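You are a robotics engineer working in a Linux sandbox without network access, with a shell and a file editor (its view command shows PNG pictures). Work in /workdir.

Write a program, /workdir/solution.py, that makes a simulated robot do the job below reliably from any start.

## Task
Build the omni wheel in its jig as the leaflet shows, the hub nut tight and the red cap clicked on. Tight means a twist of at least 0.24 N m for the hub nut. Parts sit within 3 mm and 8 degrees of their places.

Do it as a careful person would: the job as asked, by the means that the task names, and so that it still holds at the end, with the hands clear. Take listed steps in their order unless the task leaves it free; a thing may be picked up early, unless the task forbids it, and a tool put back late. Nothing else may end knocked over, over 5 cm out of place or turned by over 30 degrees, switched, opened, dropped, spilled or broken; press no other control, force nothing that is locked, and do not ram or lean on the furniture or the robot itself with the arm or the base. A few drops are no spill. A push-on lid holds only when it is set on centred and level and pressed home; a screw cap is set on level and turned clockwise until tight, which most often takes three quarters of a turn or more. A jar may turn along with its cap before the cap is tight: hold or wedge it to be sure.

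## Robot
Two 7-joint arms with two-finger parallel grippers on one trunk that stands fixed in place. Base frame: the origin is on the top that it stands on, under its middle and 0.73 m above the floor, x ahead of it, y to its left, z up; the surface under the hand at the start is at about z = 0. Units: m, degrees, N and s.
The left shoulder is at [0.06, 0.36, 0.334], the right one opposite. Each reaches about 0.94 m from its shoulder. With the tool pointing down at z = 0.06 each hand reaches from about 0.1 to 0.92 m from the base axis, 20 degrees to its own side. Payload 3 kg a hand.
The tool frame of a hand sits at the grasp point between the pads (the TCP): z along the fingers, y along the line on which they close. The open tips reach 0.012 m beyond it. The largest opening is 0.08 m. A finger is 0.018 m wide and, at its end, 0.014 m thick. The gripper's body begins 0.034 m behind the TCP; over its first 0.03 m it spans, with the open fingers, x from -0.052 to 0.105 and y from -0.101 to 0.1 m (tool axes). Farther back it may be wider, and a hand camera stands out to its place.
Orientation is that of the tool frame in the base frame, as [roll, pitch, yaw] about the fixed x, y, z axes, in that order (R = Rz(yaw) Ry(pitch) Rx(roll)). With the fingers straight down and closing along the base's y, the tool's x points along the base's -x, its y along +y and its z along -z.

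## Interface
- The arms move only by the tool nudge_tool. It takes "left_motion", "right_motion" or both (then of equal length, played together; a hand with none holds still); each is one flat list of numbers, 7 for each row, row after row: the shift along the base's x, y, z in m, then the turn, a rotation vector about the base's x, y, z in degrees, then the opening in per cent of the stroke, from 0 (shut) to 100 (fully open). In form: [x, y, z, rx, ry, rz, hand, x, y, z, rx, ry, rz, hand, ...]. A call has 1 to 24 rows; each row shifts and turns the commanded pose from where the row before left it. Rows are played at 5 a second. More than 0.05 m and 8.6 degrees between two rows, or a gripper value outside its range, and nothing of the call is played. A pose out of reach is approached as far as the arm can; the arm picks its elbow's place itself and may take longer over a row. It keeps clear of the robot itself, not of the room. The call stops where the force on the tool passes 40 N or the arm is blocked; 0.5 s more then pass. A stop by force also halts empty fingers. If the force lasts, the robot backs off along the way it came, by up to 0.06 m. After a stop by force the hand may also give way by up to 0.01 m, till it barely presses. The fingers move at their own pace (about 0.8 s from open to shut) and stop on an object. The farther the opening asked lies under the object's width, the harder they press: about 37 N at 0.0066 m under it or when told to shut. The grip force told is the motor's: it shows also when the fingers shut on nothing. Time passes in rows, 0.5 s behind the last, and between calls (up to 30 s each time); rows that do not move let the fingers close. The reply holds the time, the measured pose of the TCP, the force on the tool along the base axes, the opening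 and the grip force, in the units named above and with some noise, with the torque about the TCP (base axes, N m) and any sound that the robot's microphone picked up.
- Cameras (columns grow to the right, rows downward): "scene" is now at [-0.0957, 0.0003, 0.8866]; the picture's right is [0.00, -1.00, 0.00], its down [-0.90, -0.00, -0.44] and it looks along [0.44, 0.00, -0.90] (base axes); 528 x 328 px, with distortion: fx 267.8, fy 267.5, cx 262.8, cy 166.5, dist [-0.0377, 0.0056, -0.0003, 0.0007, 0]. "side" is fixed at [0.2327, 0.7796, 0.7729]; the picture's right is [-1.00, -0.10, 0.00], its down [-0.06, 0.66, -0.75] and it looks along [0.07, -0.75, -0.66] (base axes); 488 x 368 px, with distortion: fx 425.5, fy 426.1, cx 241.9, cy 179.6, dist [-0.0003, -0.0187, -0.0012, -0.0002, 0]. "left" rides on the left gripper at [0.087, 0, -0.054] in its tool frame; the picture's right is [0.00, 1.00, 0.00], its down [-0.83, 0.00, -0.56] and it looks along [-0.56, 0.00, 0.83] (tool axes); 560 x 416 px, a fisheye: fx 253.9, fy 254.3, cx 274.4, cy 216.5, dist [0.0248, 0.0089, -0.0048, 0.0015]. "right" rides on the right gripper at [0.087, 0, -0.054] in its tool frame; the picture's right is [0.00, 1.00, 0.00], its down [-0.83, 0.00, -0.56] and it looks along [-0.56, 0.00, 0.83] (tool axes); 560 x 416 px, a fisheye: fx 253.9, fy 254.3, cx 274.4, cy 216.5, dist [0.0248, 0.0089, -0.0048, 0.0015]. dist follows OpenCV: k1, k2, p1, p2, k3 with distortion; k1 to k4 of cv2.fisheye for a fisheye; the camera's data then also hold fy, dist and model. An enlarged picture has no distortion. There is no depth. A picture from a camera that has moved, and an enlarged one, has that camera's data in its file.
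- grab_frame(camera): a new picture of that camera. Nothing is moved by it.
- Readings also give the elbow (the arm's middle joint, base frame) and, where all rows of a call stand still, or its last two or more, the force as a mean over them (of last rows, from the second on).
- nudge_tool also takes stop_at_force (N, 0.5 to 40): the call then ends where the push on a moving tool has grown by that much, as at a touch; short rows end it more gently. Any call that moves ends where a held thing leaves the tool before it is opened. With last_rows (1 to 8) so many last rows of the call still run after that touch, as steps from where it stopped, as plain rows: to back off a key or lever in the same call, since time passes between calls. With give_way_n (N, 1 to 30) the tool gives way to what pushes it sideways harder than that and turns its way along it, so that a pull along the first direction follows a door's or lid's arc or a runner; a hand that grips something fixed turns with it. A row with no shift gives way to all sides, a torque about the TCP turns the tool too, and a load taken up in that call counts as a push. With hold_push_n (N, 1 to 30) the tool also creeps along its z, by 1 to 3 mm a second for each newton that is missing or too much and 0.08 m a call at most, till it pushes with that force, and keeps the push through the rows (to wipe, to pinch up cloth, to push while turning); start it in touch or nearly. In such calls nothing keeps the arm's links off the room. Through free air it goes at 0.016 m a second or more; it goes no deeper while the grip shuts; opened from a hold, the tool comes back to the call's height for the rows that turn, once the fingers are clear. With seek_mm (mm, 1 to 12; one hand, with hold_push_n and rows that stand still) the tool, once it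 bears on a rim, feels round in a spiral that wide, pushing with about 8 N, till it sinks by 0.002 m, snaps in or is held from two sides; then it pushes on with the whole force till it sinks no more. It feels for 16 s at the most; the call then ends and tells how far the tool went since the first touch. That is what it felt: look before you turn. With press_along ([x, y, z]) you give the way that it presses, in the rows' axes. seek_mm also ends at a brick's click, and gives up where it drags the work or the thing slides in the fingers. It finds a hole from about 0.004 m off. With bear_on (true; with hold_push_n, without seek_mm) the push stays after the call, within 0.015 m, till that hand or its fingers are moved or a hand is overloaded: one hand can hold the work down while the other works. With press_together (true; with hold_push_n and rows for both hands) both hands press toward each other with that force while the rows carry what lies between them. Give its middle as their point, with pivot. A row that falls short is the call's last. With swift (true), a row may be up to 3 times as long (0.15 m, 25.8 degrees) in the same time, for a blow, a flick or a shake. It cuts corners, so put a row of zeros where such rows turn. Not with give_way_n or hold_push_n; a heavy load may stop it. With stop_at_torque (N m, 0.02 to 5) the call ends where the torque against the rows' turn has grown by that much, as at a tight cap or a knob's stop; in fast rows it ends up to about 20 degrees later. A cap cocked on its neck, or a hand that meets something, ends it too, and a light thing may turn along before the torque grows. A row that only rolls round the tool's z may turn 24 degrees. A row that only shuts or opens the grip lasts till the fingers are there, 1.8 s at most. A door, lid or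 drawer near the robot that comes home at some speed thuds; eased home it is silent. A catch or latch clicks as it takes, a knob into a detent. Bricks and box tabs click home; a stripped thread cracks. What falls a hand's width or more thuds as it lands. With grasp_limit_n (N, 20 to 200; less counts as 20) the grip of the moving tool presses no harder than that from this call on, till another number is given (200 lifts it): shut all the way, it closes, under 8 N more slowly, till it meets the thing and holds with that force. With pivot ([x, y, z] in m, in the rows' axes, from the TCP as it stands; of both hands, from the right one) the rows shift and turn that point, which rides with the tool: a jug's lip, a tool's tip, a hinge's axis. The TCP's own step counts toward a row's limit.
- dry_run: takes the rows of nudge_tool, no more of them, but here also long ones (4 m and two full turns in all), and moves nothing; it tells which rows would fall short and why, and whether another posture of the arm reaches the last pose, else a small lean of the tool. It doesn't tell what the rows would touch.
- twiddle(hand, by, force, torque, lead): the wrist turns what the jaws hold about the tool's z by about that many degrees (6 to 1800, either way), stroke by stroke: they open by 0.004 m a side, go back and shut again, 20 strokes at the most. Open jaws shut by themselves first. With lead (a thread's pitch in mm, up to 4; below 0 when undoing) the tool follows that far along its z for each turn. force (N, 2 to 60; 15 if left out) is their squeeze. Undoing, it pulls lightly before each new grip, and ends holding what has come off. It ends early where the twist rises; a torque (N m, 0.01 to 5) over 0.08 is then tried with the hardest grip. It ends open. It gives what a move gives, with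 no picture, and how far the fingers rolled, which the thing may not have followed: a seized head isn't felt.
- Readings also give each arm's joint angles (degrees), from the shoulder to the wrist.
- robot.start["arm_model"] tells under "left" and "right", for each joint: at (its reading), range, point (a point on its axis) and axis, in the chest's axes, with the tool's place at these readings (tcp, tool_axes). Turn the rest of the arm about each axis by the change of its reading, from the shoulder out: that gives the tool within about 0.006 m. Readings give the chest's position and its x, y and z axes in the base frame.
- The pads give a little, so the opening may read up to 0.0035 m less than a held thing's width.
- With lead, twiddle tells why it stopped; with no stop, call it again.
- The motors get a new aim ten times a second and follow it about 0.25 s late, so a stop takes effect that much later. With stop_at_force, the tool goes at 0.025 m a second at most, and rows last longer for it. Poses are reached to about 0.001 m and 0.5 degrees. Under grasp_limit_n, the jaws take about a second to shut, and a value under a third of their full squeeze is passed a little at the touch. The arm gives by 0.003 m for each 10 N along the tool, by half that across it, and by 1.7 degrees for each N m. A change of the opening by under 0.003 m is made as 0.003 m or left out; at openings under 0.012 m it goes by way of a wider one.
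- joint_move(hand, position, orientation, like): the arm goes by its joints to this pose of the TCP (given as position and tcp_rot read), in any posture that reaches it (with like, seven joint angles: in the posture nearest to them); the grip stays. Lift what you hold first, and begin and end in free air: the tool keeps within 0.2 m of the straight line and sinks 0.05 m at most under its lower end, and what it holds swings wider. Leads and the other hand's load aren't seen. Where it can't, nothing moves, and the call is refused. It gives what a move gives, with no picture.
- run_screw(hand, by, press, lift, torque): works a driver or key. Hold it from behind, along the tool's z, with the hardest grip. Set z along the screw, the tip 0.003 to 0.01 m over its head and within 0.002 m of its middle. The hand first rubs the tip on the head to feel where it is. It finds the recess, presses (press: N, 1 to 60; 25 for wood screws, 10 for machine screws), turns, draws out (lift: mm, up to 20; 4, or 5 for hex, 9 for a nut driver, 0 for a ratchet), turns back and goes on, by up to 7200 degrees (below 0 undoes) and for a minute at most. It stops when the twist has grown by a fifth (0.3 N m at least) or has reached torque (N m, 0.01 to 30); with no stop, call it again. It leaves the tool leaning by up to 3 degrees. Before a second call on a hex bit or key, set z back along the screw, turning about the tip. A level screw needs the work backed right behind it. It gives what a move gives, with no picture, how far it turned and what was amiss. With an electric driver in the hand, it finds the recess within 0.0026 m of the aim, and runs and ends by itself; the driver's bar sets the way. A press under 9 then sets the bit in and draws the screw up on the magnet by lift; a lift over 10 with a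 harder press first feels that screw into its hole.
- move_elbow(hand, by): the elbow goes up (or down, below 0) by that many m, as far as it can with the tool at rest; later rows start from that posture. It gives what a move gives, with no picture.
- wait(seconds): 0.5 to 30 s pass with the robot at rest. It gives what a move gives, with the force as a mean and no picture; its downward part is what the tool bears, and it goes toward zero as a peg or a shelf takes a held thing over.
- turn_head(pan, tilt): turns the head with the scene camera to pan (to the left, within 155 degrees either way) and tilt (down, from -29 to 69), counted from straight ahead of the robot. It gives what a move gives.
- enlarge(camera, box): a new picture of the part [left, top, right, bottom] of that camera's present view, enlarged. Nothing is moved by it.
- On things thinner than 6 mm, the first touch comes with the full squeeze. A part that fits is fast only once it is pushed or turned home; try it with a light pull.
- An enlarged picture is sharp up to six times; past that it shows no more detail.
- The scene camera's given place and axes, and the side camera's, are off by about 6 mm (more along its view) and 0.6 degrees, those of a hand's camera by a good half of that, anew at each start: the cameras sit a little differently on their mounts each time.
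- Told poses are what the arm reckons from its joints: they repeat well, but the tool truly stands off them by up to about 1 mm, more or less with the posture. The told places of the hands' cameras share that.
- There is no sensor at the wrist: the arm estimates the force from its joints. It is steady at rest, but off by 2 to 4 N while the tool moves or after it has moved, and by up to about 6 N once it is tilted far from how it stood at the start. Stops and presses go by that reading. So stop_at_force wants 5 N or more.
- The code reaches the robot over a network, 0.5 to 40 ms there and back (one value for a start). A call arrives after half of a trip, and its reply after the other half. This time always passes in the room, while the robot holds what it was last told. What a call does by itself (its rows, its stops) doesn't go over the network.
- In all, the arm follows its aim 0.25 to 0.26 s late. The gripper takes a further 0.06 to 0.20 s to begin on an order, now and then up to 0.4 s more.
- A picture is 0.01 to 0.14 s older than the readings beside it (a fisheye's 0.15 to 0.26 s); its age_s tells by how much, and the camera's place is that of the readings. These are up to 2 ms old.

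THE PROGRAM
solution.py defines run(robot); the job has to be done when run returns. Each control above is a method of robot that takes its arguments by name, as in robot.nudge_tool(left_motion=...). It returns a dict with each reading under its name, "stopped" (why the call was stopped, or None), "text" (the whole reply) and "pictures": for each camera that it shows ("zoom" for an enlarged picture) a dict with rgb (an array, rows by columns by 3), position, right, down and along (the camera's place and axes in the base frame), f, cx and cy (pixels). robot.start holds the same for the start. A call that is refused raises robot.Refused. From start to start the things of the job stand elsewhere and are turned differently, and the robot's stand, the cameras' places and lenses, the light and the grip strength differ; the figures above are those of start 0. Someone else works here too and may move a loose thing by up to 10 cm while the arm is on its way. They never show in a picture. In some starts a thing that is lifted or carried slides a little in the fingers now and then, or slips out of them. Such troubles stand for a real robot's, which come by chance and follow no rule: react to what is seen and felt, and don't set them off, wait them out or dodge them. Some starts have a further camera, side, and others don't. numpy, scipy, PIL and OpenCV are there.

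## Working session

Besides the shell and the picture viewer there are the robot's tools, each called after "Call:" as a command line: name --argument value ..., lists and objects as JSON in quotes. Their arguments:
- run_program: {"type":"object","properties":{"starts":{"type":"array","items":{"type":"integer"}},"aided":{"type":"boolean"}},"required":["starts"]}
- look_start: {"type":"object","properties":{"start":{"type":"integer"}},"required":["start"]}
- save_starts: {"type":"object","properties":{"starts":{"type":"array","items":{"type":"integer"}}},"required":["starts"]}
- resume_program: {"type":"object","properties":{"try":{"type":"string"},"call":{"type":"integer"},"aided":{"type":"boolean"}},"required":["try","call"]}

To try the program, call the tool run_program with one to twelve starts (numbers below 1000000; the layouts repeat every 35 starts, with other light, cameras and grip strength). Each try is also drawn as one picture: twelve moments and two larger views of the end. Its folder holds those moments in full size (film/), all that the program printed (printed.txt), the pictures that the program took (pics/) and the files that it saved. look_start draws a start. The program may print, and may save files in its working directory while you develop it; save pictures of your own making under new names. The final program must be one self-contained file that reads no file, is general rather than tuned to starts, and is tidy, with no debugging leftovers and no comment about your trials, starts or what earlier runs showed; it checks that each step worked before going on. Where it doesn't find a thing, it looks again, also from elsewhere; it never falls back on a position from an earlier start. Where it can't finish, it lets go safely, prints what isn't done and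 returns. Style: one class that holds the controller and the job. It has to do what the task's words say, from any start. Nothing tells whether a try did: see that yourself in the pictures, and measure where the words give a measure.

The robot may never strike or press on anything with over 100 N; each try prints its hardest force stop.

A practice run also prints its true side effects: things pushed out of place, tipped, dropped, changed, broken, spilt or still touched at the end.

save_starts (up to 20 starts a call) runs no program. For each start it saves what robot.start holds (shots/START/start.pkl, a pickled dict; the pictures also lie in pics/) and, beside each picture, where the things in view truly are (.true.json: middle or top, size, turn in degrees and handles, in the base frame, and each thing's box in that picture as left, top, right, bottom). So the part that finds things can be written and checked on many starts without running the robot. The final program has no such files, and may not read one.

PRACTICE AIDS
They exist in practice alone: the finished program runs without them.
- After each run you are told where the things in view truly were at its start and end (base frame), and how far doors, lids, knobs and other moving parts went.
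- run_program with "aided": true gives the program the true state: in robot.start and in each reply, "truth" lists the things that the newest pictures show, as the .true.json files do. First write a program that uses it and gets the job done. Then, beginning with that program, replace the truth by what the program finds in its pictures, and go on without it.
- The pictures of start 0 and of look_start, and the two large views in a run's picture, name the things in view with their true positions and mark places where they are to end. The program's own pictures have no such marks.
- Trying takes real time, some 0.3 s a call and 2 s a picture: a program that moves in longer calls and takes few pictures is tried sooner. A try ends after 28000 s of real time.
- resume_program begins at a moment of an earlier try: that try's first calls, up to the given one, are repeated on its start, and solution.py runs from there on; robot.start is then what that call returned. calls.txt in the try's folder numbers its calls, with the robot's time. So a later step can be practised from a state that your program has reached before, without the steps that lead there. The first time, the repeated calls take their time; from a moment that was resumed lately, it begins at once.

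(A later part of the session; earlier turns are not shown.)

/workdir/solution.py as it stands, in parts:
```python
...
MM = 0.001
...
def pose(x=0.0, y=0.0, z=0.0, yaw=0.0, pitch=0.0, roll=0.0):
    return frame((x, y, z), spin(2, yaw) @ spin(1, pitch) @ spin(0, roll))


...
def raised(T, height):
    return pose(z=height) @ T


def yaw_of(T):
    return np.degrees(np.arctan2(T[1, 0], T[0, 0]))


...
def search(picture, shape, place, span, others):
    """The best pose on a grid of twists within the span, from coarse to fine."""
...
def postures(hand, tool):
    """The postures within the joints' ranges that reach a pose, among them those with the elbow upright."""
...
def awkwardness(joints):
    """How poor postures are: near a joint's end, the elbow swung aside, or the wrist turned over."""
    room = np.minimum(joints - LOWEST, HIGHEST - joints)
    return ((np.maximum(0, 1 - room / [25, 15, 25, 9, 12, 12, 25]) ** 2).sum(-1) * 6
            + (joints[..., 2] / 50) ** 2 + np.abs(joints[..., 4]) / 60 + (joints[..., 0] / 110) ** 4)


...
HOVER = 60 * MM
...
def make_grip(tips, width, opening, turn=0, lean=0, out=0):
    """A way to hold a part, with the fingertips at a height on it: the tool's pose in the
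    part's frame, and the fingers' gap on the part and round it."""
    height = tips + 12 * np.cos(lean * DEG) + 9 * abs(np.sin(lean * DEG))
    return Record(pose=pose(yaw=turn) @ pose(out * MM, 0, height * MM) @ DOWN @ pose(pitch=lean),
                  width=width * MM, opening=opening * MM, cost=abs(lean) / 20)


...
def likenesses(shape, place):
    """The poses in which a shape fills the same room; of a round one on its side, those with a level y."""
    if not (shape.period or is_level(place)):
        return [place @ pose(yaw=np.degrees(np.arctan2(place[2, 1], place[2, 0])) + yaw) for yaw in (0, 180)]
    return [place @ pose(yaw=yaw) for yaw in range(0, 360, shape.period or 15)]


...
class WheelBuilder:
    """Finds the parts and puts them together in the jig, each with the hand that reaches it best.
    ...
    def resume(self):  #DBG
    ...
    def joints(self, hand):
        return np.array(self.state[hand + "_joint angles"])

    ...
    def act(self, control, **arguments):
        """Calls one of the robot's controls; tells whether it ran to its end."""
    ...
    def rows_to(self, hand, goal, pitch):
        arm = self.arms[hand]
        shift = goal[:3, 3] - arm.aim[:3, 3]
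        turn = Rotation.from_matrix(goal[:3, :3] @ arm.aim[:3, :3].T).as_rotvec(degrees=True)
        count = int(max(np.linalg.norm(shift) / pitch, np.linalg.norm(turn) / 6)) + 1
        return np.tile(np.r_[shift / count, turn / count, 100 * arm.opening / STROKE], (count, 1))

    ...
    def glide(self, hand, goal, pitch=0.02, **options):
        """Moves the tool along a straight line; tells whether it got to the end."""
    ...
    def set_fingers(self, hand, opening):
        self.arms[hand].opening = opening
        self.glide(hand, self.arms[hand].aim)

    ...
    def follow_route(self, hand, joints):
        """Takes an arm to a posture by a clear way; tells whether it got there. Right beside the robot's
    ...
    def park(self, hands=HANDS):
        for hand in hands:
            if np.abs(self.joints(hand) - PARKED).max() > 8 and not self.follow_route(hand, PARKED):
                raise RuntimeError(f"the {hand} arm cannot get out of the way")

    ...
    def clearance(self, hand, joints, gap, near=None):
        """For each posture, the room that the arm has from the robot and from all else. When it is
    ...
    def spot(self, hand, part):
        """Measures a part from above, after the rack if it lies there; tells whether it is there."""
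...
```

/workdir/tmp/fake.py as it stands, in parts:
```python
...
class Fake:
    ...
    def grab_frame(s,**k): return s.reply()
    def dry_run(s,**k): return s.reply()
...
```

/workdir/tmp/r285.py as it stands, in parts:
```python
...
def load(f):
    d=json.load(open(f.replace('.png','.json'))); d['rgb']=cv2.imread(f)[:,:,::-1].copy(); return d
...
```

```bash
cd /workdir && for r in runs/032_start181 runs/036_start251; do echo == $r; grep -A32 'STEP nut' $r/log.txt | cut -c1-170; done; ls runs/042_start321 | grep -v '^m[0-9]\|^v[0-9]' | head -50; grep -n '527\.' runs/042_start321/calls.txt | cut -c1-100
```

```text
== runs/032_start181
 532.6 STEP nut
 532.6 pick nut right (184.1 -347.1 28.2 | -180.0 -56.0 179.9) [2.7 4.1 0 166.8 2.6 65 0.5] 9.92
 547.0    see nut (185.9 -349.8 0.1 | -0.0 -0.0 -0.1) off [1.8 -2.7 0.1 -0 -0 -0] score 0.80 cover 1.00
 551.1      stopped: stopped in row 4 (right hand): touch
 552.3 pick nut right (185.9 -349.8 28.2 | -180.0 -56.0 -165.1) [10 4.2 -0 166.7 -4.5 65.1 -0.8] 9.88
 563.4    see nut (186.0 -349.6 0.1 | -0.0 -0.0 -0.1) off [0.1 0.2 0.1 -0 -0 -0] score 0.84 cover 1.00
 567.5      stopped: stopped in row 4 (right hand): touch
 568.8 pick nut left (186.0 -349.6 28.3 | -180.0 -56.0 179.8) [55 69.5 23.8 55.6 28.7 82.5 58] 10.77
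 585.4    see nut (184.8 -349.3 0.6 | -0.0 -0.0 -0.1) off [-1.2 0.3 0.5 -0 0 -0] score 0.80 cover 1.00
 590.3    see nut (184.7 -349.1 0.7 | -0.0 0.0 -0.1) off [-0.1 0.2 0.1 -0 0 0] score 0.82 cover 0.98
 591.6    gap 14.30 38.60
 594.0 set down nut (180.0 -160.0 0.0 | 0.0 0.0 0.0) [62.2 53.8 14.2 77.4 2.3 104.3 16] 0.89
 598.2      via left (307.5 -227.5 174.7 | -175.9 -47.5 157.8)
 601.0      dry run: left hand would fall short: row 5 (row 5: the arm would meet the robot's body; short by 0.008 m and 0.0 degrees; no clear posture reaches the last po
 601.0 set down nut (180.0 -160.0 0.0 | 0.0 0.0 0.0) [42.8 69.7 52.6 72.3 -33 115.5 25] 1.89
 601.0      via left (166.7 -153.6 220.0 | 179.1 -59.0 111.3)
 605.7      dry run: left hand would fall short: row 6 (row 6: the arm would meet the robot's body; short by 0.02 m and 0.0 degrees; no clear posture reaches the last pos
 605.7 set down nut (180.0 -160.0 0.0 | 0.0 0.0 0.0) [40.6 38.5 50.6 130.6 -103.4 77.3 -32] 2.05
 605.7      via left (460.1 218.3 492.7 | 118.5 -34.3 169.3)
 616.6    see nut (178.7 -159.4 59.9 | 0.2 -0.9 165.1) off [1.1 0 -0.1 0.1 -1 -0] score 0.78 cover 0.60
 621.9      stopped: stopped in row 12 (left hand): touch
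 624.1 pick nut left (180.0 -160.0 14.0 | 180.0 0.0 60.2) [68.9 24 7.4 130.1 -6.8 26.2 -38] 1.28
 624.1      via left (180.0 -159.2 110.0 | 179.9 -56.1 -14.8) (180.0 -160.0 110.0 | 180.0 0.0 60.2)
 633.1    see nut (179.6 -160.4 0.3 | -0.0 -0.0 165.2) off [0.2 0.5 0.3 -0 -0 0] score 0.77 cover 1.00
 638.0    see nut (180.2 -160.4 0.6 | -0.0 0.0 -119.8) off [-0.3 0.5 0.2 -0 0 0] score 0.77 cover 1.00
 639.8    gap 34.80 38.80
 642.3 fit nut left (328.4 -100.8 104.1 | -179.9 -0.1 90.0) [59.4 13.2 0.3 130.7 -0.1 36.2 -30.2] 0.20
 642.3      via left (180.2 -159.5 110.0 | -179.9 -0.1 60.0)
 645.8    see nut (328.3 -101.5 140.3 | 0.2 0.3 -90.0) off [1.7 -1.3 0.1 0.3 0.3 0] score 0.76 cover 0.97
 645.8    see hub (329.0 -98.7 8.1 | -0.1 0.0 -91.6) off [-1.9 0.7 0 -0 -0 -1.6] score 0.44 cover 0.30
 650.2    peck 0 height 8.94 err [0.6 0.6] [-0.5 -2.4 2.7]
 651.6      stopped: stopped in row 3 (left hand): touch
 651.6    touch at 8.84 [0 -1.3 2.1]
== runs/036_start251
 531.9 STEP nut
 531.9 pick nut right (184.2 -347.9 28.2 | -180.0 -56.0 -180.0) [2.7 4.2 0 166.8 2.4 65 0.5] 9.83
 548.6    see nut (186.6 -349.7 0.2 | -0.0 0.0 0.0) off [2.4 -1.9 0.2 -0 0 0] score 0.86 cover 1.00
 552.8      stopped: stopped in row 3 (right hand): touch
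 554.0 pick nut right (186.6 -349.7 28.3 | -180.0 -56.0 -165.0) [10.1 4.3 -0 166.6 -4.6 65.1 -0.9] 9.58
 567.7    see nut (186.6 -349.7 0.3 | -0.0 -0.0 0.0) off [0.1 0.1 0.1 -0 -0 0] score 0.86 cover 1.00
 571.9      stopped: stopped in row 4 (right hand): touch
 573.1 pick nut right (186.6 -349.7 28.5 | -180.0 -56.0 165.0) [-5.6 3.9 0.1 167.1 8.6 64.9 1.6] 9.90
 587.3    see nut (186.3 -349.8 0.4 | -0.0 -0.0 0.0) off [-0.4 -0.1 0.1 -0 -0 -0] score 0.86 cover 1.00
 592.2    see nut (186.3 -349.7 0.6 | -0.0 0.0 -15.0) off [-0 0.1 0.1 -0 0 -0] score 0.81 cover 1.00
 593.5    gap 14.90 20.70
 596.0 set down nut (160.0 -160.0 0.0 | 0.0 0.0 0.0) [73.9 13 -0 151.2 -14 71.3 -4.6] 0.94
 604.6    see nut (160.1 -159.3 59.4 | -0.2 0.3 90.2) off [-0 -0.3 -0.7 -0.1 0.3 -0] score 0.82 cover 0.61
 610.0      stopped: stopped in row 13 (right hand): touch
 612.2 pick nut left (160.0 -160.0 14.0 | 180.0 0.0 105.2) [79.1 23.3 -0 131 0 25.6 4.3] 1.22
 625.4    see nut (159.6 -160.3 0.2 | -0.0 0.0 90.2) off [-0.3 0.4 0.2 -0 0 0] score 0.75 cover 1.00
 630.3    see nut (159.2 -160.2 0.5 | 0.1 -0.0 -74.8) off [-0.2 -0.3 0.4 0 -0 0] score 0.74 cover 1.00
 631.6    gap 35.30 21.00
 634.1 fit nut left (329.8 -101.6 104.3 | 179.9 0.0 119.4) [59.7 13.3 -0 130.5 -0.1 36.2 -0.8] 0.19
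 634.1      via left (248.2 -139.1 160.0 | 179.9 -0.1 112.3)
 637.7    see nut (328.5 -101.6 140.0 | 0.7 -0.3 -60.5) off [-0.1 -1.2 0.2 0.5 -0.2 0] score 0.80 cover 0.95
 637.7    see hub (329.6 -100.4 8.3 | 0.1 0.0 -90.6) off [-1.1 -0.3 -0 0 -0 -0] score 0.52 cover 0.22
 642.4      stopped: stopped in row 3 (left hand): touch
 642.4    peck 0 height 9.17 err [-0.4 0.2] [0.4 -0.6 1.5]
 643.8      stopped: stopped in row 4 (left hand): touch
 643.8    touch at 9.17 [0.5 -0.3 1.9]
 684.5    twiddle (330.7 -99.4 109.8 | -180.0 0.0 -61.0) 720.00 5 [10.1 28.6 47.6 128.8 -36.2 36.7 -156.7]
 685.5    see nut (330.8 -100.2 96.3 | -0.2 -0.1 -60.5) off [0.4 1.2 -1.2 -0.3 -0 0] score 0.79 cover 1.00
 735.9    twiddle (330.5 -100.6 106.9 | -179.1 0.3 -61.5) 720.00 5 [6.4 32 51.8 127.7 -42.6 39.6 -152.6]
 736.9    see nut (330.9 -100.5 93.2 | -0.3 -0.1 -60.5) off [0.7 1.2 -1.1 -0.3 -0.1 -0] score 0.77 cover 1.00
 795.3      stopped: the twist at the wrist rose to the torque asked for
 795.3    twiddle (330.1 -100.4 105.1 | -179.6 -0.1 -2.8) 672.00 6 [13.7 27.9 44.2 128.6 -34.4 35.9 -99.4]
 796.3    see nut (330.5 -99.5 90.3 | -0.1 -0.4 -60.5) off [-0.3 1.3 -0.9 -0.2 -0.3 0] score 0.82 cover 1.00
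calls.txt
film
film.png
log.txt
pics
plan_7.jpg
printed.txt
solution.py
state_1102.7.pkl
state_123.0.pkl
state_1375.8.pkl
state_160.7.pkl
state_192.1.pkl
state_232.0.pkl
state_262.2.pkl
state_292.7.pkl
state_321.5.pkl
state_361.4.pkl
state_399.9.pkl
state_433.0.pkl
state_466.7.pkl
state_495.8.pkl
state_527.6.pkl
state_72.3.pkl
state_818.3.pkl
440:440 527.6 s wait
```

```bash
cd /workdir && python3 - <<'E'
import pickle,numpy as np,sys
sys.path.insert(0,'.')
import solution
d=pickle.load(open('runs/042_start321/state_527.6.pkl','rb'))
for n,(p,s,f) in d['things'].items():
    if p is not None and not n.startswith('roller'): print(n,(p[:3,3]*1000).round(1),round(solution.yaw_of(p),1),f)
d=pickle.load(open('runs/036_start251/'+[f for f in sorted(__import__('os').listdir('runs/036_start251')) if f.startswith('state_531')][0],'rb'))
for n,(p,s,f) in d['things'].items():
    if p is not None and not n.startswith('roller'): print(n,(p[:3,3]*1000).round(1),round(solution.yaw_of(p),1),f)
E
grep -n 'rack' runs/042_start321/log.txt | cut -c1-150 | head -12; ls runs/042_start321/film; sed -n '/def nut_shape/,/^def /p;/def rack_shape/,/^def /p' src/b_shapes.py
```

```text
leaflet [ 578.3 -110.9   -0. ] -90.1 True
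jig [ 3.305e+02 -9.970e+01 -1.000e-01] 0.4 True
rack [ 334.3 -293.    -1. ] 89.1 False
blue cover [330.6 -99.2  33.7] 1.5 True
yellow cover [ 330.5 -100.2   69.8] 135.4 True
blue carrier [330.2 -98.9  18.2] 91.5 True
yellow carrier [ 330.6 -100.2   54.3] 45.3 True
cap [ 438.8 -413.1    0. ] 0.6 False
hub [ 329.2 -100.4    7.9] -90.1 True
nut [ 184.8 -350.3   -0. ] 0.6 False
leaflet [ 573.  -111.4   -0. ] -90.8 True
jig [ 3.304e+02 -1.007e+02  3.000e-01] -0.2 True
rack [ 333.7 -293.4   -0.9] 88.0 False
blue cover [ 330.  -101.    33.9] -0.2 True
yellow cover [ 330.3 -101.4   70. ] 135.0 True
blue carrier [ 330.1 -100.2   18.4] 91.2 True
yellow carrier [ 330.5 -101.2   54.5] 44.8 True
cap [ 434.9 -410.5    0. ] 0.0 False
hub [ 329.9 -101.6    8.3] -90.6 True
nut [ 184.2 -347.9    0. ] 0.0 False
3:   7.0       hits rack 0.68(336 -296 88 up1.0) 0.51(338 -244 88 up1.0) 0.48(335 -348 88 up1.0)
62: 167.6    see rack (332.7 -294.6 0.5 | -0.0 0.1 88.7) off [0.4 -0.4 0.5 -0 0.1 -0.1] score 0.69 cover 0.77
75: 207.4    see rack (334.2 -293.9 -0.3 | -0.0 0.1 89.0) off [0.8 -1.5 -0.9 -0 0 0.3] score 0.69 cover 0.65
88: 239.6    see rack (334.0 -293.3 -0.5 | 0.0 0.1 89.0) off [0.5 0.2 -0.2 0.1 0 -0] score 0.73 cover 0.71
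100: 268.3    see rack (333.6 -293.5 -0.5 | -0.0 0.1 89.0) off [-0.2 0.4 0.1 -0 -0 0] score 0.72 cover 0.91
136: 375.9    see rack (333.9 -293.1 -0.2 | 0.0 0.1 89.0) off [0.4 -0.3 0.3 0 0 -0] score 0.76 cover 0.88
149: 407.8    see rack (333.1 -292.8 0.0 | 0.1 0.1 88.9) off [0.3 0.8 0.2 0.1 0 -0] score 0.75 cover 0.82
162: 441.0    see rack (333.4 -293.8 -0.5 | 0.1 0.0 89.1) off [-1 -0.4 -0.5 -0 -0.1 0.2] score 0.74 cover 0.76
175: 473.4    see rack (334.3 -293.0 -1.0 | 0.1 0.0 89.1) off [0.9 -0.9 -0.5 0 0 0] score 0.80 cover 0.76
00_0s.png
01_53s.png
02_102s.png
03_161s.png
04_256s.png
05_393s.png
06_603s.png
07_745s.png
08_923s.png
09_1143s.png
10_1410s.png
11_1651s.png
def nut_shape():
    """A knurled nut with a knob for the cap."""
    return make_shape([arc(17.4, 13), arc(17.7, 0.2), arc(7, 21, 1.5), arc(8, 20, 1.5), arc(5.3, 0, 1)],
                      lambda P: np.minimum(drum(P, 17.4, 0, 13), drum(P, 8, 0, 20)),
                      [(np.arange(1, 13.0, 2), 17.8, pose()), (np.arange(14, 20.0, 1.5), 8.0, pose())], period=0)


def cap_shape():
def rack_shape():
    """The rollers' holder: two pairs of rails along x on a board."""
    rails = [(sign * near, sign * (near + 5)) for near in (13, 58) for sign in (1, -1)]
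    edges = [line((-99.5, y, 22), (99.5, y, 22), 5) for rail in rails for y in rail]
    edges += [line((x, a, 22), (x, b, 22), 1.0) for a, b in rails for x in (-99.5, 99.5)]
    edges += [line((x, -58, 3), (x, 58, 3), 2) for x in (-99.5, 99.5)]

    def solid(P):
        folded = np.stack([P[..., 0], np.abs(np.abs(P[..., 1]) - 38) - 22.5, P[..., 2]], -1)
        return np.minimum(block(folded, 99.4, 2.4, 0, 21.9), block(P, 99.4, 65, 0, 2.9))

    return make_shape(edges, solid, period=180)


def leaflet_shape():
```

View /workdir/runs/042_start321/plan_7.jpg

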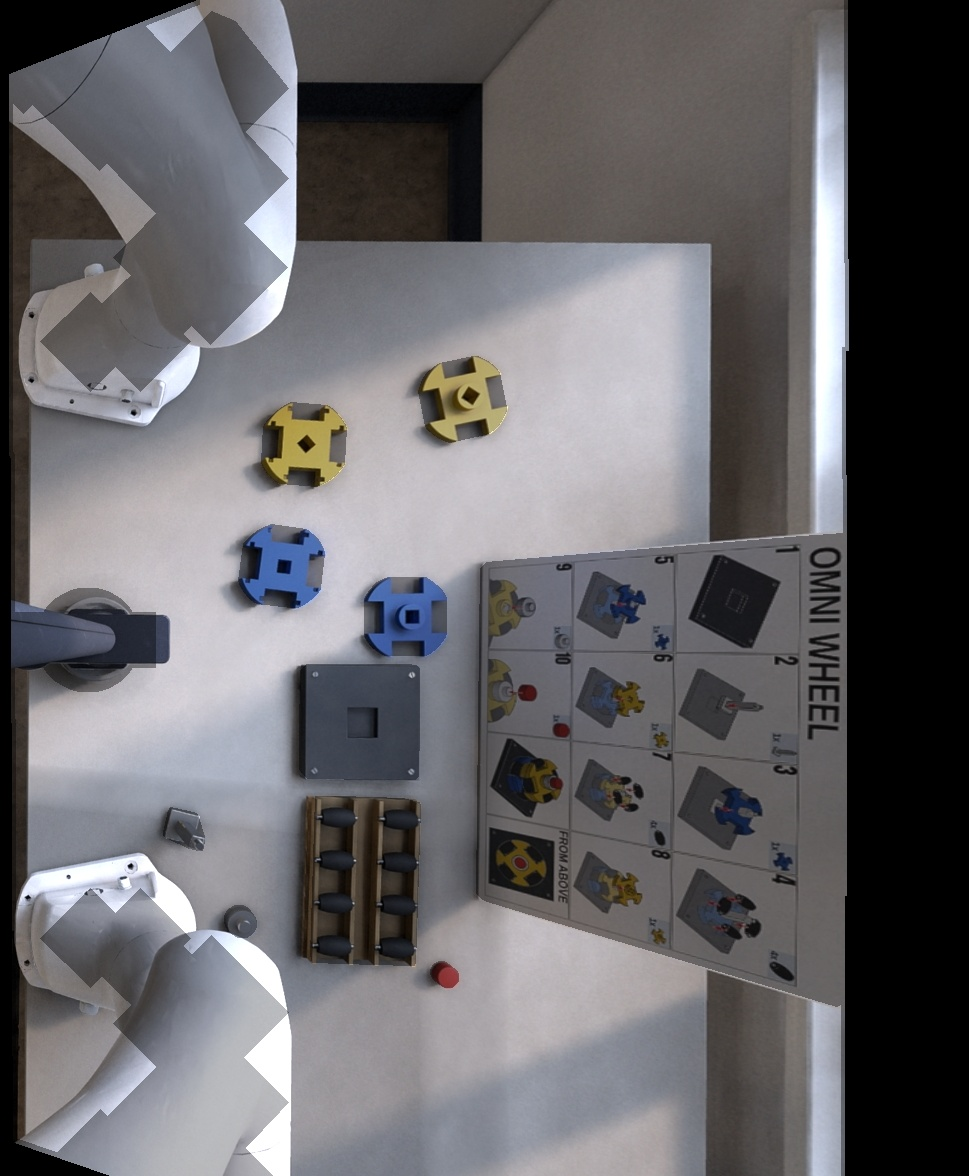

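```bash
cd /workdir && for d in old/src*; do echo $d $(grep -A2 'make_part("nut"' $d/e_parts.py | tr -s ' ' | tr '\n' ' ' | cut -c1-260); done; ls runs | python3 -c "
import sys,re
print([l.strip() for l in sys.stdin if (m:=re.search(r'start(\d+)',l)) and int(m[1])%35==6])"; grep -h -B1 -A1 'nut' runs/030_start146/log.txt | head -5; for r in $(ls runs | python3 -c "
import sys,re
print(*[l.strip() for l in sys.stdin if (m:=re.search(r'start(\d+)',l)) and int(m[1])%35==6])"); do echo $r $(grep -o 'make_grip(15, 16, 44[^)]*)' runs/$r/solution.py); grep -E 'pick nut|stopped' runs/$r/log.txt 2>/dev/null | grep -A1 'pick nut' | cut -c1-140 | head -6; done
```

```text
old/src1
old/src2 make_part("nut", nut_shape(), "grey", [make_grip(2, 35, 56)], [make_grip(2, 35, 52, lean=lean) for lean in LEANS] + [make_grip(14, 16, 34, lean=lean) for lean in LEANS[-2:]], hover=50, entry=10)]
old/src3 make_part("nut", nut_shape(), METAL, [make_grip(2, 35, 56)], [make_grip(2, 35, 52, lean=lean) for lean in LEANS] + [make_grip(14, 16, 34, lean=lean) for lean in LEANS[-2:]], [(0, 0, 21)], hover=50, entry=10)]
old/src4 make_part("nut", nut_shape(), METAL, [make_grip(2, 35, 56)], [make_grip(2, 35, 52, lean=lean) for lean in LEANS] + [make_grip(14, 16, 34, lean=lean) for lean in LEANS[-2:]], [(0, 0, 21)], hover=50, entry=10)]
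old/src5 make_part("nut", nut_shape(), METAL, [make_grip(2, 35, 56)], [make_grip(2, 35, 52, lean=lean) for lean in LEANS] + [make_grip(14, 16, 34, lean=lean) for lean in LEANS[-2:]], [(0, 0, 21)], hover=50, entry=10)]
old/src6 make_part("nut", nut_shape(), METAL, [make_grip(2, 35, 56)], [make_grip(2, 35, 52, lean=lean) for lean in LEANS] + [make_grip(14, 16, 34, lean=lean) for lean in LEANS[-2:]], [(0, 0, 21)], hover=50, entry=10)]
old/src7 make_part("nut", nut_shape(), METAL, [make_grip(2, 35, 56)], [make_grip(2, 35, 52, lean=lean) for lean in LEANS] + [make_grip(14, 16, 34, lean=lean) for lean in LEANS[-2:]], [(0, 0, 21)], hover=50, entry=10)]
old/src8 make_part("nut", nut_shape(), "metal", [make_grip(2, 35, 56)], [make_grip(2, 35, 52, lean=lean) for lean in LEANS[:-1]] + [make_grip(15, 16, 44, lean=64, out=5)], [(0, 0, 21)], hover=50, entry=10,
old/src9 make_part("nut", nut_shape(), "metal", [make_grip(2, 35, 56)], [make_grip(2, 35, 52, lean=lean) for lean in LEANS[:-1]] + [make_grip(15, 16, 44, lean=64, out=5)], [(0, 0, 21)], hover=50, entry=10,
['019_start6', '024_start111', '030_start146', '032_start181', '033_start216', '036_start251', '042_start321']
   7.8       hits hub 0.63g(110 -229 74) 0.51g(-9 35 8) 0.47b(-13 -40 32)
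   7.8       hits nut 0.74g(184 -345 0) 0.45g(55 -278 0) 0.39g(62 295 0)
  33.2    see jig (329.2 -106.9 4.7 | -0.2 0.2 -0.2) off [4.2 -8 4.7 -0.2 0.2 -0.4] score 0.84 cover 1.00
019_start6
 511.9 pick nut right (187.6 -349.6 28.2 | 180.0 -56.0 -179.3) [2.6 4.5 0 166.3 1.7 65.3 0.3] 9.36
 543.8      stopped: stopped in row 9 (right hand): touch
 546.2 pick nut left (180.1 -159.7 14.0 | 180.0 0.0 89.8) [77 23.8 -0 130.2 0 26 -13.2] 1.21
 575.7      stopped: stopped in row 3 (left hand): touch
024_start111
 531.5 pick nut right (185.7 -348.6 28.2 | 180.0 -56.0 179.7) [2.3 4.3 0 166.6 2.4 65.1 0.5] 9.56
 569.5      stopped: stopped in row 12 (right hand): touch
 571.9 pick nut left (160.0 -160.0 14.0 | 180.0 0.0 105.1) [79.1 23.3 -0 131 0 25.6 4.2] 1.22
 602.2      stopped: stopped in row 3 (left hand): touch
030_start146
032_start181
 532.6 pick nut right (184.1 -347.1 28.2 | -180.0 -56.0 179.9) [2.7 4.1 0 166.8 2.6 65 0.5] 9.92
 551.1      stopped: stopped in row 4 (right hand): touch
 552.3 pick nut right (185.9 -349.8 28.2 | -180.0 -56.0 -165.1) [10 4.2 -0 166.7 -4.5 65.1 -0.8] 9.88
 567.5      stopped: stopped in row 4 (right hand): touch
 568.8 pick nut left (186.0 -349.6 28.3 | -180.0 -56.0 179.8) [55 69.5 23.8 55.6 28.7 82.5 58] 10.77
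 621.9      stopped: stopped in row 12 (left hand): touch
033_start216
036_start251
 531.9 pick nut right (184.2 -347.9 28.2 | -180.0 -56.0 -180.0) [2.7 4.2 0 166.8 2.4 65 0.5] 9.83
 552.8      stopped: stopped in row 3 (right hand): touch
 554.0 pick nut right (186.6 -349.7 28.3 | -180.0 -56.0 -165.0) [10.1 4.3 -0 166.6 -4.6 65.1 -0.9] 9.58
 571.9      stopped: stopped in row 4 (right hand): touch
 573.1 pick nut right (186.6 -349.7 28.5 | -180.0 -56.0 165.0) [-5.6 3.9 0.1 167.1 8.6 64.9 1.6] 9.90
 610.0      stopped: stopped in row 13 (right hand): touch
042_start321 make_grip(15, 16, 44, lean=64, out=5)
 527.6 pick nut right (188.3 -346.8 28.3 | -180.0 -64.0 -134.4) [27.7 9.9 0.1 163.9 -17.1 69.9 -2] 12.62
 540.2 pick nut right (188.4 -353.8 28.3 | 180.0 -64.0 135.6) [-23.3 9.4 0.1 165.1 20.3 69.2 2.1] 12.93
 547.9 pick nut left (184.8 -350.3 16.4 | -180.0 20.0 0.6) [52.9 57.7 32.1 77.3 -9.1 55.9 -101] 13.66
 564.3 pick nut left (184.8 -350.3 16.4 | -180.0 20.0 15.6) [49.9 56 34.2 83.6 -10.6 47.4 -86] 14.00
 571.1 pick nut left (188.3 -346.8 28.3 | -180.0 -64.0 -134.4) [55.8 48.3 18.2 95.9 83 44.6 43] 14.08
 580.4 pick nut left (184.8 -350.3 16.4 | 180.0 20.0 30.6) [52.3 52.2 30 89.3 -5.9 38.5 -74] 14.62grep: old/src1/e_parts.py: No such file or directory
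```

```bash
cd /workdir && sed -n 720,1011p src/f_job.py | grep -v '#DBG'; cat tmp/all.sh; wc -l tmp/fake.py
```

```text
        """A way to lay a part where it can be taken with a proper grip, or else stood up; None if there is none."""
        ways, origin = [], self.tool(hand) if part.pose is None else part.pose
        onward = np.array([least_cost([self.way_to_seat(other, part, grip, self.to_do[0]) for grip in part.grips])
                           for other in HANDS]) * all(held_by is not grip for grip in part.righters)
        for place, slot in self.free_places(part, origin[:3, 3]):
            near = self.touching(part, place)
            if way := self.best_way(hand, part, place, held_by, HOVER, near):
                turns = np.argmin([abs(rest[2, 2] - place[2, 2]) for rest in part.rests])
                grip, tolls = (part.righters[turns - 1], 0) if turns else (part.grips[0], onward - onward.min())
                again = [least_cost([self.best_way(other, part, place, grip, HOVER, near)]) for other in HANDS]
                way.cost = max(way.cost - 1.5, np.add(again, tolls).min()) + 8 * turns
                way.place, way.slot = place, slot
                ways.append(way)
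                if way.cost < 2.5 or len(ways) > 40:
                    break
        return cheapest(ways)

    def set_down(self, hand):
        """Lays the part in the hand in a free place."""
        load, part = self.arms[hand].load, self.arms[hand].load.part
        while (way := self.way_to_free_place(hand, part, load.grip)) and not self.travel(way):
            if not self.check_load(hand):
                return
        if way is None:
            raise RuntimeError(f"there is no free place for the {part.name}")
        place, slot = way.place, way.slot
        self.look_at_load(hand)
        if self.check_load(hand):
            if slot is None:
                place = nearest_likeness(part.shape, place, self.tool(hand) @ load.pose)
                self.glide(hand, raised(place, 20 * MM) @ inverse(load.pose), stop_at_force=9)
                self.glide(hand, raised(place, -5 * MM) @ inverse(load.pose), 2 * MM, stop_at_force=6)
            else:
                place = self.look_at_seat(hand, Record(base="rack", seat=slot))
                self.lower(hand, place, 0)
        if self.check_load(hand):
            self.let_go(hand)
            part.pose, part.slot, part.moves, part.astray = place, slot, part.moves + 1, not is_upright(place)
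        self.glide(hand, raised(way.tool, HOVER))

    # -------------------------------------------------------------- fitting

    def look_at_load(self, hand):
        """Measures how the part sits in the hand; tells whether it is there, as far as can be seen."""
        if not self.check_load(hand):
            return False
        load = self.arms[hand].load
        slide = 10 - 8.5 * np.abs(load.grip.pose[:3, 1]) ** 4
        seen = self.measure(hand, load.part, self.tool(hand) @ load.pose,
                            spread(*slide, 0, 12, 0), spread(*slide, 1, 12, 2))
        if seen.score > 0.5 and seen.cover > 0.3:
            load.pose = inverse(seen.picture.tool) @ seen.pose
        return seen.score > 0.5 or seen.cover <= 0.3

    def look_at_seat(self, hand, step):
        """Measures the thing that takes the part in the hand; returns the part's pose on it."""
        load, base = self.arms[hand].load, self.things[step.base]
        turn = 0 if base.name == "hub" else 2
        seen = self.measure(hand, base, base.pose, spread(3, 3, 0, 0, 0, turn), spread(2, 2, 0.3, 0.2, 0.2, turn))
        if seen.score > 0.33:
            self.put(base, seen.pose)
        return nearest_likeness(load.part.shape, base.pose @ step.seat, self.tool(hand) @ load.pose)

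    def lower(self, hand, seat, depth):
        """Feeds the part in the hand down to a height over its seat. Where it meets an edge, it pecks
        round the spot at which it sank deepest. Tells whether it got there."""
        load = self.arms[hand].load

        def height():
            return (self.tool(hand) @ load.pose)[2, 3] - seat[2, 3]

        self.glide(hand, raised(seat, height()) @ inverse(load.pose))
        self.glide(hand, raised(seat, load.part.entry + 3 * MM) @ inverse(load.pose), stop_at_force=9)
        target, centre, lowest, count, slack = seat, seat, np.inf, 0, load.part.slack
        for peck in range(14):
            self.glide(hand, raised(target, depth - 1.5 * MM) @ inverse(load.pose), 2 * MM, stop_at_force=7)
            if not self.check_load(hand) or height() > depth + slack and not self.look_at_load(hand):
                return False
            if height() < depth + slack:
                return True
            if height() < lowest - 0.6 * MM:
                centre, lowest, count = target, height(), 0
            count += 1
            aside = 0.6 * np.sqrt(count) * spin(2, 137.5 * peck)[:2, 0]
            target = pose(*(aside * MM)) @ centre @ pose(yaw=0.8 * np.sin(2.1 * peck))
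            self.rise(hand, 2 * MM)
            self.glide(hand, raised(target, height()) @ inverse(load.pose))
        return False

    def let_go(self, hand):
        """Opens the fingers; a part that could roll away first comes to rest between them."""
        arm = self.arms[hand]
        part = arm.load.part
        part.pose = self.tool(hand) @ arm.load.pose
        if not is_upright(part.pose):
            self.set_fingers(hand, arm.load.grip.width + 2 * MM)
            self.act("wait", seconds=2)
        self.set_fingers(hand, arm.load.grip.opening)
        arm.load = None

    def bring_to_seat(self, hand, step):
        """Lowers the part in the hand onto its seat; returns that, or None if it does not get there."""
        load = self.arms[hand].load
        part, is_fastener = load.part, load.part.name in ("nut", "cap")
        way = self.way_to_seat(hand, part, load.grip, step)
        if not (way and self.travel(way)):
            return None
        slip = spread(2, 2, 6, 3, 3, 9) if is_fastener else spread(8, 2, 12, 3, 8, 9)
        for _ in range(3):
            if not (self.look_at_load(hand) and is_within(inverse(load.grip.pose), load.pose, slip)):
                return None
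            seat = self.look_at_seat(hand, step)
            if self.lower(hand, seat, part.entry if is_fastener else part.let_go):
                return seat
            self.rise(hand, seat[2, 3] + part.hover - (self.tool(hand) @ load.pose)[2, 3])
        return None

    def push_home(self, hand, part, force, stir):
        """Presses on a part's highest point with the shut fingers, which stir round by so much."""
        top = max(carry(part.pose, part.tops), key=lambda point: point[2])
        near = [thing.name for thing in self.known() if thing.fixed] + [part.name]
        ways = [self.reach(hand, pose(*top, yaw) @ pose(z=12 * MM) @ DOWN, HOVER, 0, near) for yaw in range(0, 360, 15)]
        way = cheapest(ways)
        if way and self.travel(way):
            self.set_fingers(hand, 0)
            self.glide(hand, raised(way.tool, 3 * MM), stop_at_force=9)
            ring = np.vstack([np.zeros((4, 3)), stir * spin(2, np.arange(0, 360, 30))[..., 0], np.zeros((2, 3))])
            rows = np.pad(np.diff(ring, axis=0), ((0, 0), (0, 4)))
            self.act("nudge_tool", **{hand + "_motion": rows.ravel().tolist()}, hold_push_n=force)
            self.arms[hand].aim = self.tool(hand)
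            self.glide(hand, raised(way.tool, HOVER))
            self.set_fingers(hand, STROKE)

    def see_home(self, hand, part, seat, clicks):
        """Makes sure that a part sits in its seat, with a push if need be; tells whether it does.
        The cap should also have added to the clicks heard."""
        for attempt in range(4):
            seen = self.measure(hand, part, seat, spread(3, 3, 4, 0, 0, 4), spread(3, 3, 3, 3, 4, 4))
            if seen.score < 0.5:
                seen = self.measure(hand, part, raised(seat, part.entry / 2),
                                    spread(9, 9, 4 + part.entry / 2 / MM, 0, 0, 6), spread(9, 9, 30, 4, 4, 6))
            if seen.score < 0.4:
                break
            part.pose = seen.pose
            is_silent = part.name == "cap" and self.clicks == clicks and not attempt
            if is_within(seat, seen.pose, part.leeway) and not is_silent:
                part.pose = pose(*seen.pose[:2, 3], seat[2, 3], yaw_of(seen.pose))
                return True
            if attempt < 3:
                self.push_home(hand, part, *((30, 0) if part.name == "cap" else (7, (1.5 + 1.5 * attempt) * MM)))
        return False

    def fit_part(self, hand, step):
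        """Sets the part in the hand on its seat; tells whether it is there."""
        load, clicks = self.arms[hand].load, self.clicks
        part, seat = load.part, self.bring_to_seat(hand, step)
        if seat is not None:
            goal = seat @ inverse(load.pose)
            if part.name == "nut":
                self.screw_on(hand, goal)
            else:
                if part.name == "cap":
                    self.glide(hand, raised(goal, -10 * MM), MM, stop_at_force=34)
                    self.glide(hand, goal)
                self.let_go(hand)
            self.rise(hand, goal[2, 3] + part.let_go + 50 * MM - self.arms[hand].aim[2, 3])
        elif self.check_load(hand):
            self.set_down(hand)
            return False
        else:
            seat = nearest_likeness(part.shape, self.things[step.base].pose @ step.seat, part.pose)
            if part.name == "nut" or apart(part.pose, seat) > 0.01:
                return False
            self.set_fingers(hand, load.grip.opening)
        part.fixed = self.see_home(hand, part, seat, clicks) and not (part.name == "nut" and self.twist < TIGHT_ENOUGH)
        part.astray, part.belief = not part.fixed, 1.0 if part.fixed else NO_BELIEF
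        return part.fixed

    def turn_on(self, hand):
        """Turns the tool a little in the way that tightens; returns the twist that it feels."""
        self.glide(hand, self.arms[hand].aim @ pose(yaw=2))
        return self.state[hand + "_ft_torque"][2]

    def tighten(self, hand, wrist):
        """Turns the nut on with a hard grip, a little at a time, past this angle of the last joint;
        returns the highest twist that it bore."""
        opening, twists = self.arms[hand].opening, []
        self.roll(hand, np.clip(wrist, LOWEST[6] + 70, HIGHEST[6] - 70) - 50 * MIRROR[hand][1])
        idle = np.median([self.turn_on(hand) for _ in range(5)])
        self.set_fingers(hand, 0)
        while len(twists) < 45 and max(twists, default=0) < TIGHT:
            twists.append(self.turn_on(hand) - idle)
        self.set_fingers(hand, opening)
        return max(twists)

    def screw_on(self, hand, goal):
        """Runs the nut down the stud, watching how far it has come, and tightens it."""
        arm, wrist = self.arms[hand], self.joints(hand)[6]
        nut, seat = arm.load.part, goal @ arm.load.pose
        self.glide(hand, raised(goal, nut.entry - 4 * MM), MM, stop_at_force=5)
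        height = self.tool(hand)[2, 3] - goal[2, 3]
        centred = seat @ arm.load.grip.pose
        nut.pose, arm.opening, arm.load = seat, arm.load.grip.opening, None
        for _ in range(10):
            runs_freely = self.act("twiddle", hand=hand, by=720, force=20, torque=0.1, lead=1.5)
            arm.aim = self.tool(hand)
            expected = raised(seat, max(height - 2 * MM, 0))
            seen = self.measure(hand, nut, expected, spread(3, 3, 5), spread(3, 3, 5, 1, 1))
            if seen.score < 0.3:
                return
            height = seen.pose[2, 3] - seat[2, 3]
            self.glide(hand, raised(nearest_likeness(nut.shape, centred, arm.aim), height))
            if not runs_freely and height < 1.5 * MM:
                self.twist = max(self.twist, self.tighten(hand, wrist))
                if self.twist >= TIGHT_ENOUGH:
                    return
        raise TimeoutError("the nut does not come tight")

    # -------------------------------------------------------------- the whole job

    def do_step(self, step):
        for _ in range(25):
            way = self.choose(step)
            if not (way and self.pick(way)):
                continue
            if not way.is_final:
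                self.set_down(way.hand)
            elif self.fit_part(way.hand, step):
                return
        raise TimeoutError(f"all tries with the {step.title} failed")

    def withdraw(self):
        """Lays down what the hands hold, if need be right where they are, and takes them out of the way."""
        for hand in filter(self.check_load, HANDS):
            with suppress(RuntimeError, self.robot.Refused):
                self.set_down(hand)
            if self.check_load(hand):
                self.glide(hand, raised(self.arms[hand].aim, -self.tool(hand)[2, 3]), stop_at_force=6)
                self.arms[hand].load.part.astray = True
                self.let_go(hand)
                self.rise(hand, HOVER)
        self.park()

    def go_on(self):
        """Goes on with the job from where it stands."""
        if self.table is None:
            self.take_stock()
        while self.to_do:
            self.do_step(self.to_do[0])
            del self.to_do[0]

    def trouble_with(self, action):
        """Runs an action; prints and returns the trouble that ends it, if any does."""
        try:
            action()
        except (RuntimeError, TimeoutError, ValueError, self.robot.Refused) as trouble:
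            print(f"Setback: {trouble}.")
            return trouble
        return None

    def build(self):
        """Does the job; after a setback, the hands withdraw and start afresh, a little less shy of the leaflet."""
        for _ in range(4):
            troubles = [self.trouble_with(self.go_on), self.trouble_with(self.withdraw)]
            if not any(troubles) or isinstance(troubles[0], TimeoutError):
                break
            self.barred, self.leaflet_berth = [], 0.7 * self.leaflet_berth
        if self.to_do:
            print(f"Not done: {', '.join(step.title for step in self.to_do)}.")
        else:
            print(f"The wheel is built; the nut bore a twist of {self.twist:.2f} N m.")


def run(robot):
    WheelBuilder(robot).build()
cd /workdir; a=$1; b=$2
(python3 tmp/fake.py $(seq $a 2 $b) > tmp/f0.txt 2>&1 &  python3 tmp/fake.py $(seq $((a+1)) 2 $b) > tmp/f1.txt 2>&1; wait)
sort -n tmp/f0.txt tmp/f1.txt | sed "s/The wheel is built./OK/; s/[',]//g; s/carrier/ca/g; s/cover/co/g; s/yellow /y/g; s/blue /b/g; s/roller /r/g; s/\[\]//g"
102 tmp/fake.py
```

```bash
cd /workdir && grep -n '#DBG' src/f_job.py | sed -n '/def go_on/,$p' | head; sed -n '/def go_on/,/def trouble_with/p' src/f_job.py | cut -c1-200; cat build.py; grep -A14 'STEP nut' runs/036_start251/log.txt >/dev/null; awk '$2>=548 && $2<=554' runs/036_start251/calls.txt | cut -c1-200; sed -n 1,40p tmp/fake.py
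```

```text
    def go_on(self):
        """Goes on with the job from where it stands."""
        first = self.resume()  #DBG
        if first: self.to_do = self.to_do[max(first, 0):]  #DBG
        if self.table is None:
            self.take_stock()
        if "flip" in self.drops: return self.test_flip()  #DBG
        while self.to_do:
            self.dump(15 - len(self.to_do))  #DBG
            if 15 - len(self.to_do) >= self.drops.get("until", 99): break  #DBG
            self.do_step(self.to_do[0])
            del self.to_do[0]

    def trouble_with(self, action):
import sys,glob,re
src='\n\n'.join(open(f).read().rstrip('\n')+'\n' for f in sorted(glob.glob('/workdir/src/[a-z]_*.py')))
if 'final' in sys.argv:
    src='\n'.join(l for l in src.split('\n') if not l.endswith('#DBG'))
    src=re.sub(r'\n{3,}(?= )','\n\n',src); src=re.sub(r'\n{4,}','\n\n\n',src)
open('/workdir/solution.py','w').write(src); compile(src,'solution.py','exec'); print(len(src.split('\n')),'lines')
439 548.6 s wait
440 548.6 s enlarge
441 549.5 s nudge_tool
442 549.5 s dry_run
443 552.8 s nudge_tool
444 554.0 s nudge_tool
"""kinematic fake: python3 tmp/fake.py layouts... [move=N]"""
import sys,pickle,time,glob,os,copy
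os.chdir('/workdir')
for f in sorted(glob.glob('/workdir/src/[a-z]_*.py')): exec(open(f).read())
LAY=pickle.load(open('tmp/layouts.pkl','rb'))
LAY[22].setdefault('nut',pose(.13,-.49))
os.makedirs('/tmp/fk',exist_ok=True); os.chdir('/tmp/fk')
class Fake:
    class Refused(Exception): pass
    def __init__(s,lay):
        s.start=pickle.load(open(f'/workdir/shots/{lay}/start.pkl','rb')); s.q={h:np.array(s.start[h+'_joint angles']) for h in HANDS}; s.g={h:.08 for h in HANDS}; s.t=0
        s.T=make_things(); s.P=dict(LAY[lay]); s.held={h:None for h in HANDS}; s.notes=[]
        for n in ROLLERS: s.P[n]=s.P['rack']@s.T[n].slot
        s.start={**s.start,**s.reply()}
    def reply(s,**k):
        d=dict(time=s.t,stopped=None,text='every row is in reach')
        for h in HANDS:
            T=forward(h,s.q[h])[0]
            if s.held[h] and s.held[h][0]=='rack':
                for n in ROLLERS:
                    if s.P[n][2,3]<.022: s.P[n]=T@s.held[h][1]@inverse(s.P['rack'])@s.P[n]
            if s.held[h]: s.P[s.held[h][0]]=T@s.held[h][1]
            d.update({h+'_position':T[:3,3],h+'_tcp_rot':Rotation.from_matrix(T[:3,:3]).as_euler('xyz',degrees=True),h+'_joint angles':s.q[h],h+'_finger_gap':s.g[h],h+'_gripper_force':0.,h+'_force':[0,0,0.],h+'_ft_torque':[0,0,0.]})
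        d.update(k); return d
    def wait(s,seconds): s.t+=seconds; return s.reply()
    def turn_head(s,**k): return s.reply()
    def grab_frame(s,**k): return s.reply()
    def dry_run(s,**k): return s.reply()
    def joint_move(s,hand,position,orientation,like): s.t+=1+np.abs(s.q[hand]-like).max()/60; s.q[hand]=np.array(like); return s.reply()
    def nudge_tool(s,left_motion=None,right_motion=None,**k):
        h='left' if left_motion else 'right'; R=np.reshape(left_motion or right_motion,(-1,7)); T=forward(h,s.q[h])[0]
        for r in R:
            T=frame(T[:3,3]+r[:3],Rotation.from_rotvec(r[3:6],degrees=True).as_matrix()@T[:3,:3]); s.t+=.2
            if np.abs(r[:6]).max()>1e-6:
                C=np.concatenate([postures(h,T),solve_arm(h,T,s.q[h][6]+np.linspace(-3,3,13)).reshape(-1,7)]); C=C[((C>LOWEST)&(C<HIGHEST)).all(1)]
                c=np.abs(C-s.q[h]).max(1) if len(C) else np.array([999])
                if c.min()>25: s.notes.append('jump%d@%s'%(c.min(),T[:3,3].round(2)))
                if len(C): s.q[h]=C[c.argmin()]
        s.t+=.5; o=R[-1,6]*.0008
        if s.held[h] and o>s.g[h]:
```

```bash
cd /workdir && python3 build.py && cat >> solution.py <<'E'


def run(robot):
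    b = WheelBuilder(robot)
    b.resume()
    b.to_do = b.to_do[13:]
    nut = b.things["nut"]
    hand = "right"
    def goto(tool):
        ch = postures(hand, raised(tool, HOVER)); j = ch[awkwardness(ch).argmin()]
        return b.follow_route(hand, j)
    g = make_grip(15, 16, 44, lean=56)
    tools = [l @ g.pose for l in likenesses(nut.shape, nut.pose)]
    tool = min(tools, key=lambda T: T[0, 2])
    b.park(["left"])
    print(goto(tool))
    b.set_fingers(hand, 44 * MM)
    b.spot(hand, nut)
    print("nut", nut.pose[:3, 3])
    base = pose(*nut.pose[:2, 3])
    def cand(tips, lean, out, yaw):
        return base @ pose(yaw=yaw) @ make_grip(tips, 16, 44, lean=lean, out=out).pose
    for lean in (40, 45, 50, 56, 60, 64):
        for tips, out in ((2, 0), (2, 8), (15, 0), (15, 5)):
            row = []
            for yaw in (-45, -30, -15, 0, 15, 30, 45):
                T = cand(tips, lean, out, yaw)
                rows = b.rows_to(hand, T, 0.02)
                text = robot.dry_run(right_motion=rows.ravel().tolist())["text"]
                import re
                short = re.findall(r"short by ([\d.]+) m", text)
                ch = postures(hand, T); j = ch[awkwardness(ch).argmin()] if len(ch) else None
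                cl = b.clearance(hand, j[None], 44 * MM, ["nut"])[0] / MM if j is not None else [99, 99]
                row.append("%s/%+3.0f/%+3.0f" % ("ok" if "every row is in reach" in text else "%2.0f" % (1000 * float(short[0])) if short else "??", *cl))
            print(lean, tips, out, "  ".join(row))
    for tips, lean, out, yaw in ((14, 56, 0, 0), (15, 50, 3, 0)):
        T = cand(tips, lean, out, yaw)
        b.glide(hand, raised(T, HOVER))
        print("descend", tips, lean, out, yaw, b.state["right_force"])
        for h in (45, 30, 20, 15, 10, 6, 3, 0):
            ok = b.glide(hand, raised(T, h * MM), stop_at_force=15)
            f = b.state["right_force"]
            b.act("wait", seconds=0.5)
            print("  ", h, ok, f, b.state["right_force"], b.joints(hand))
        robot.grab_frame(camera="scene"); robot.grab_frame(camera="right")
        b.glide(hand, raised(T, HOVER))
E
```

```text
1863 lines
```

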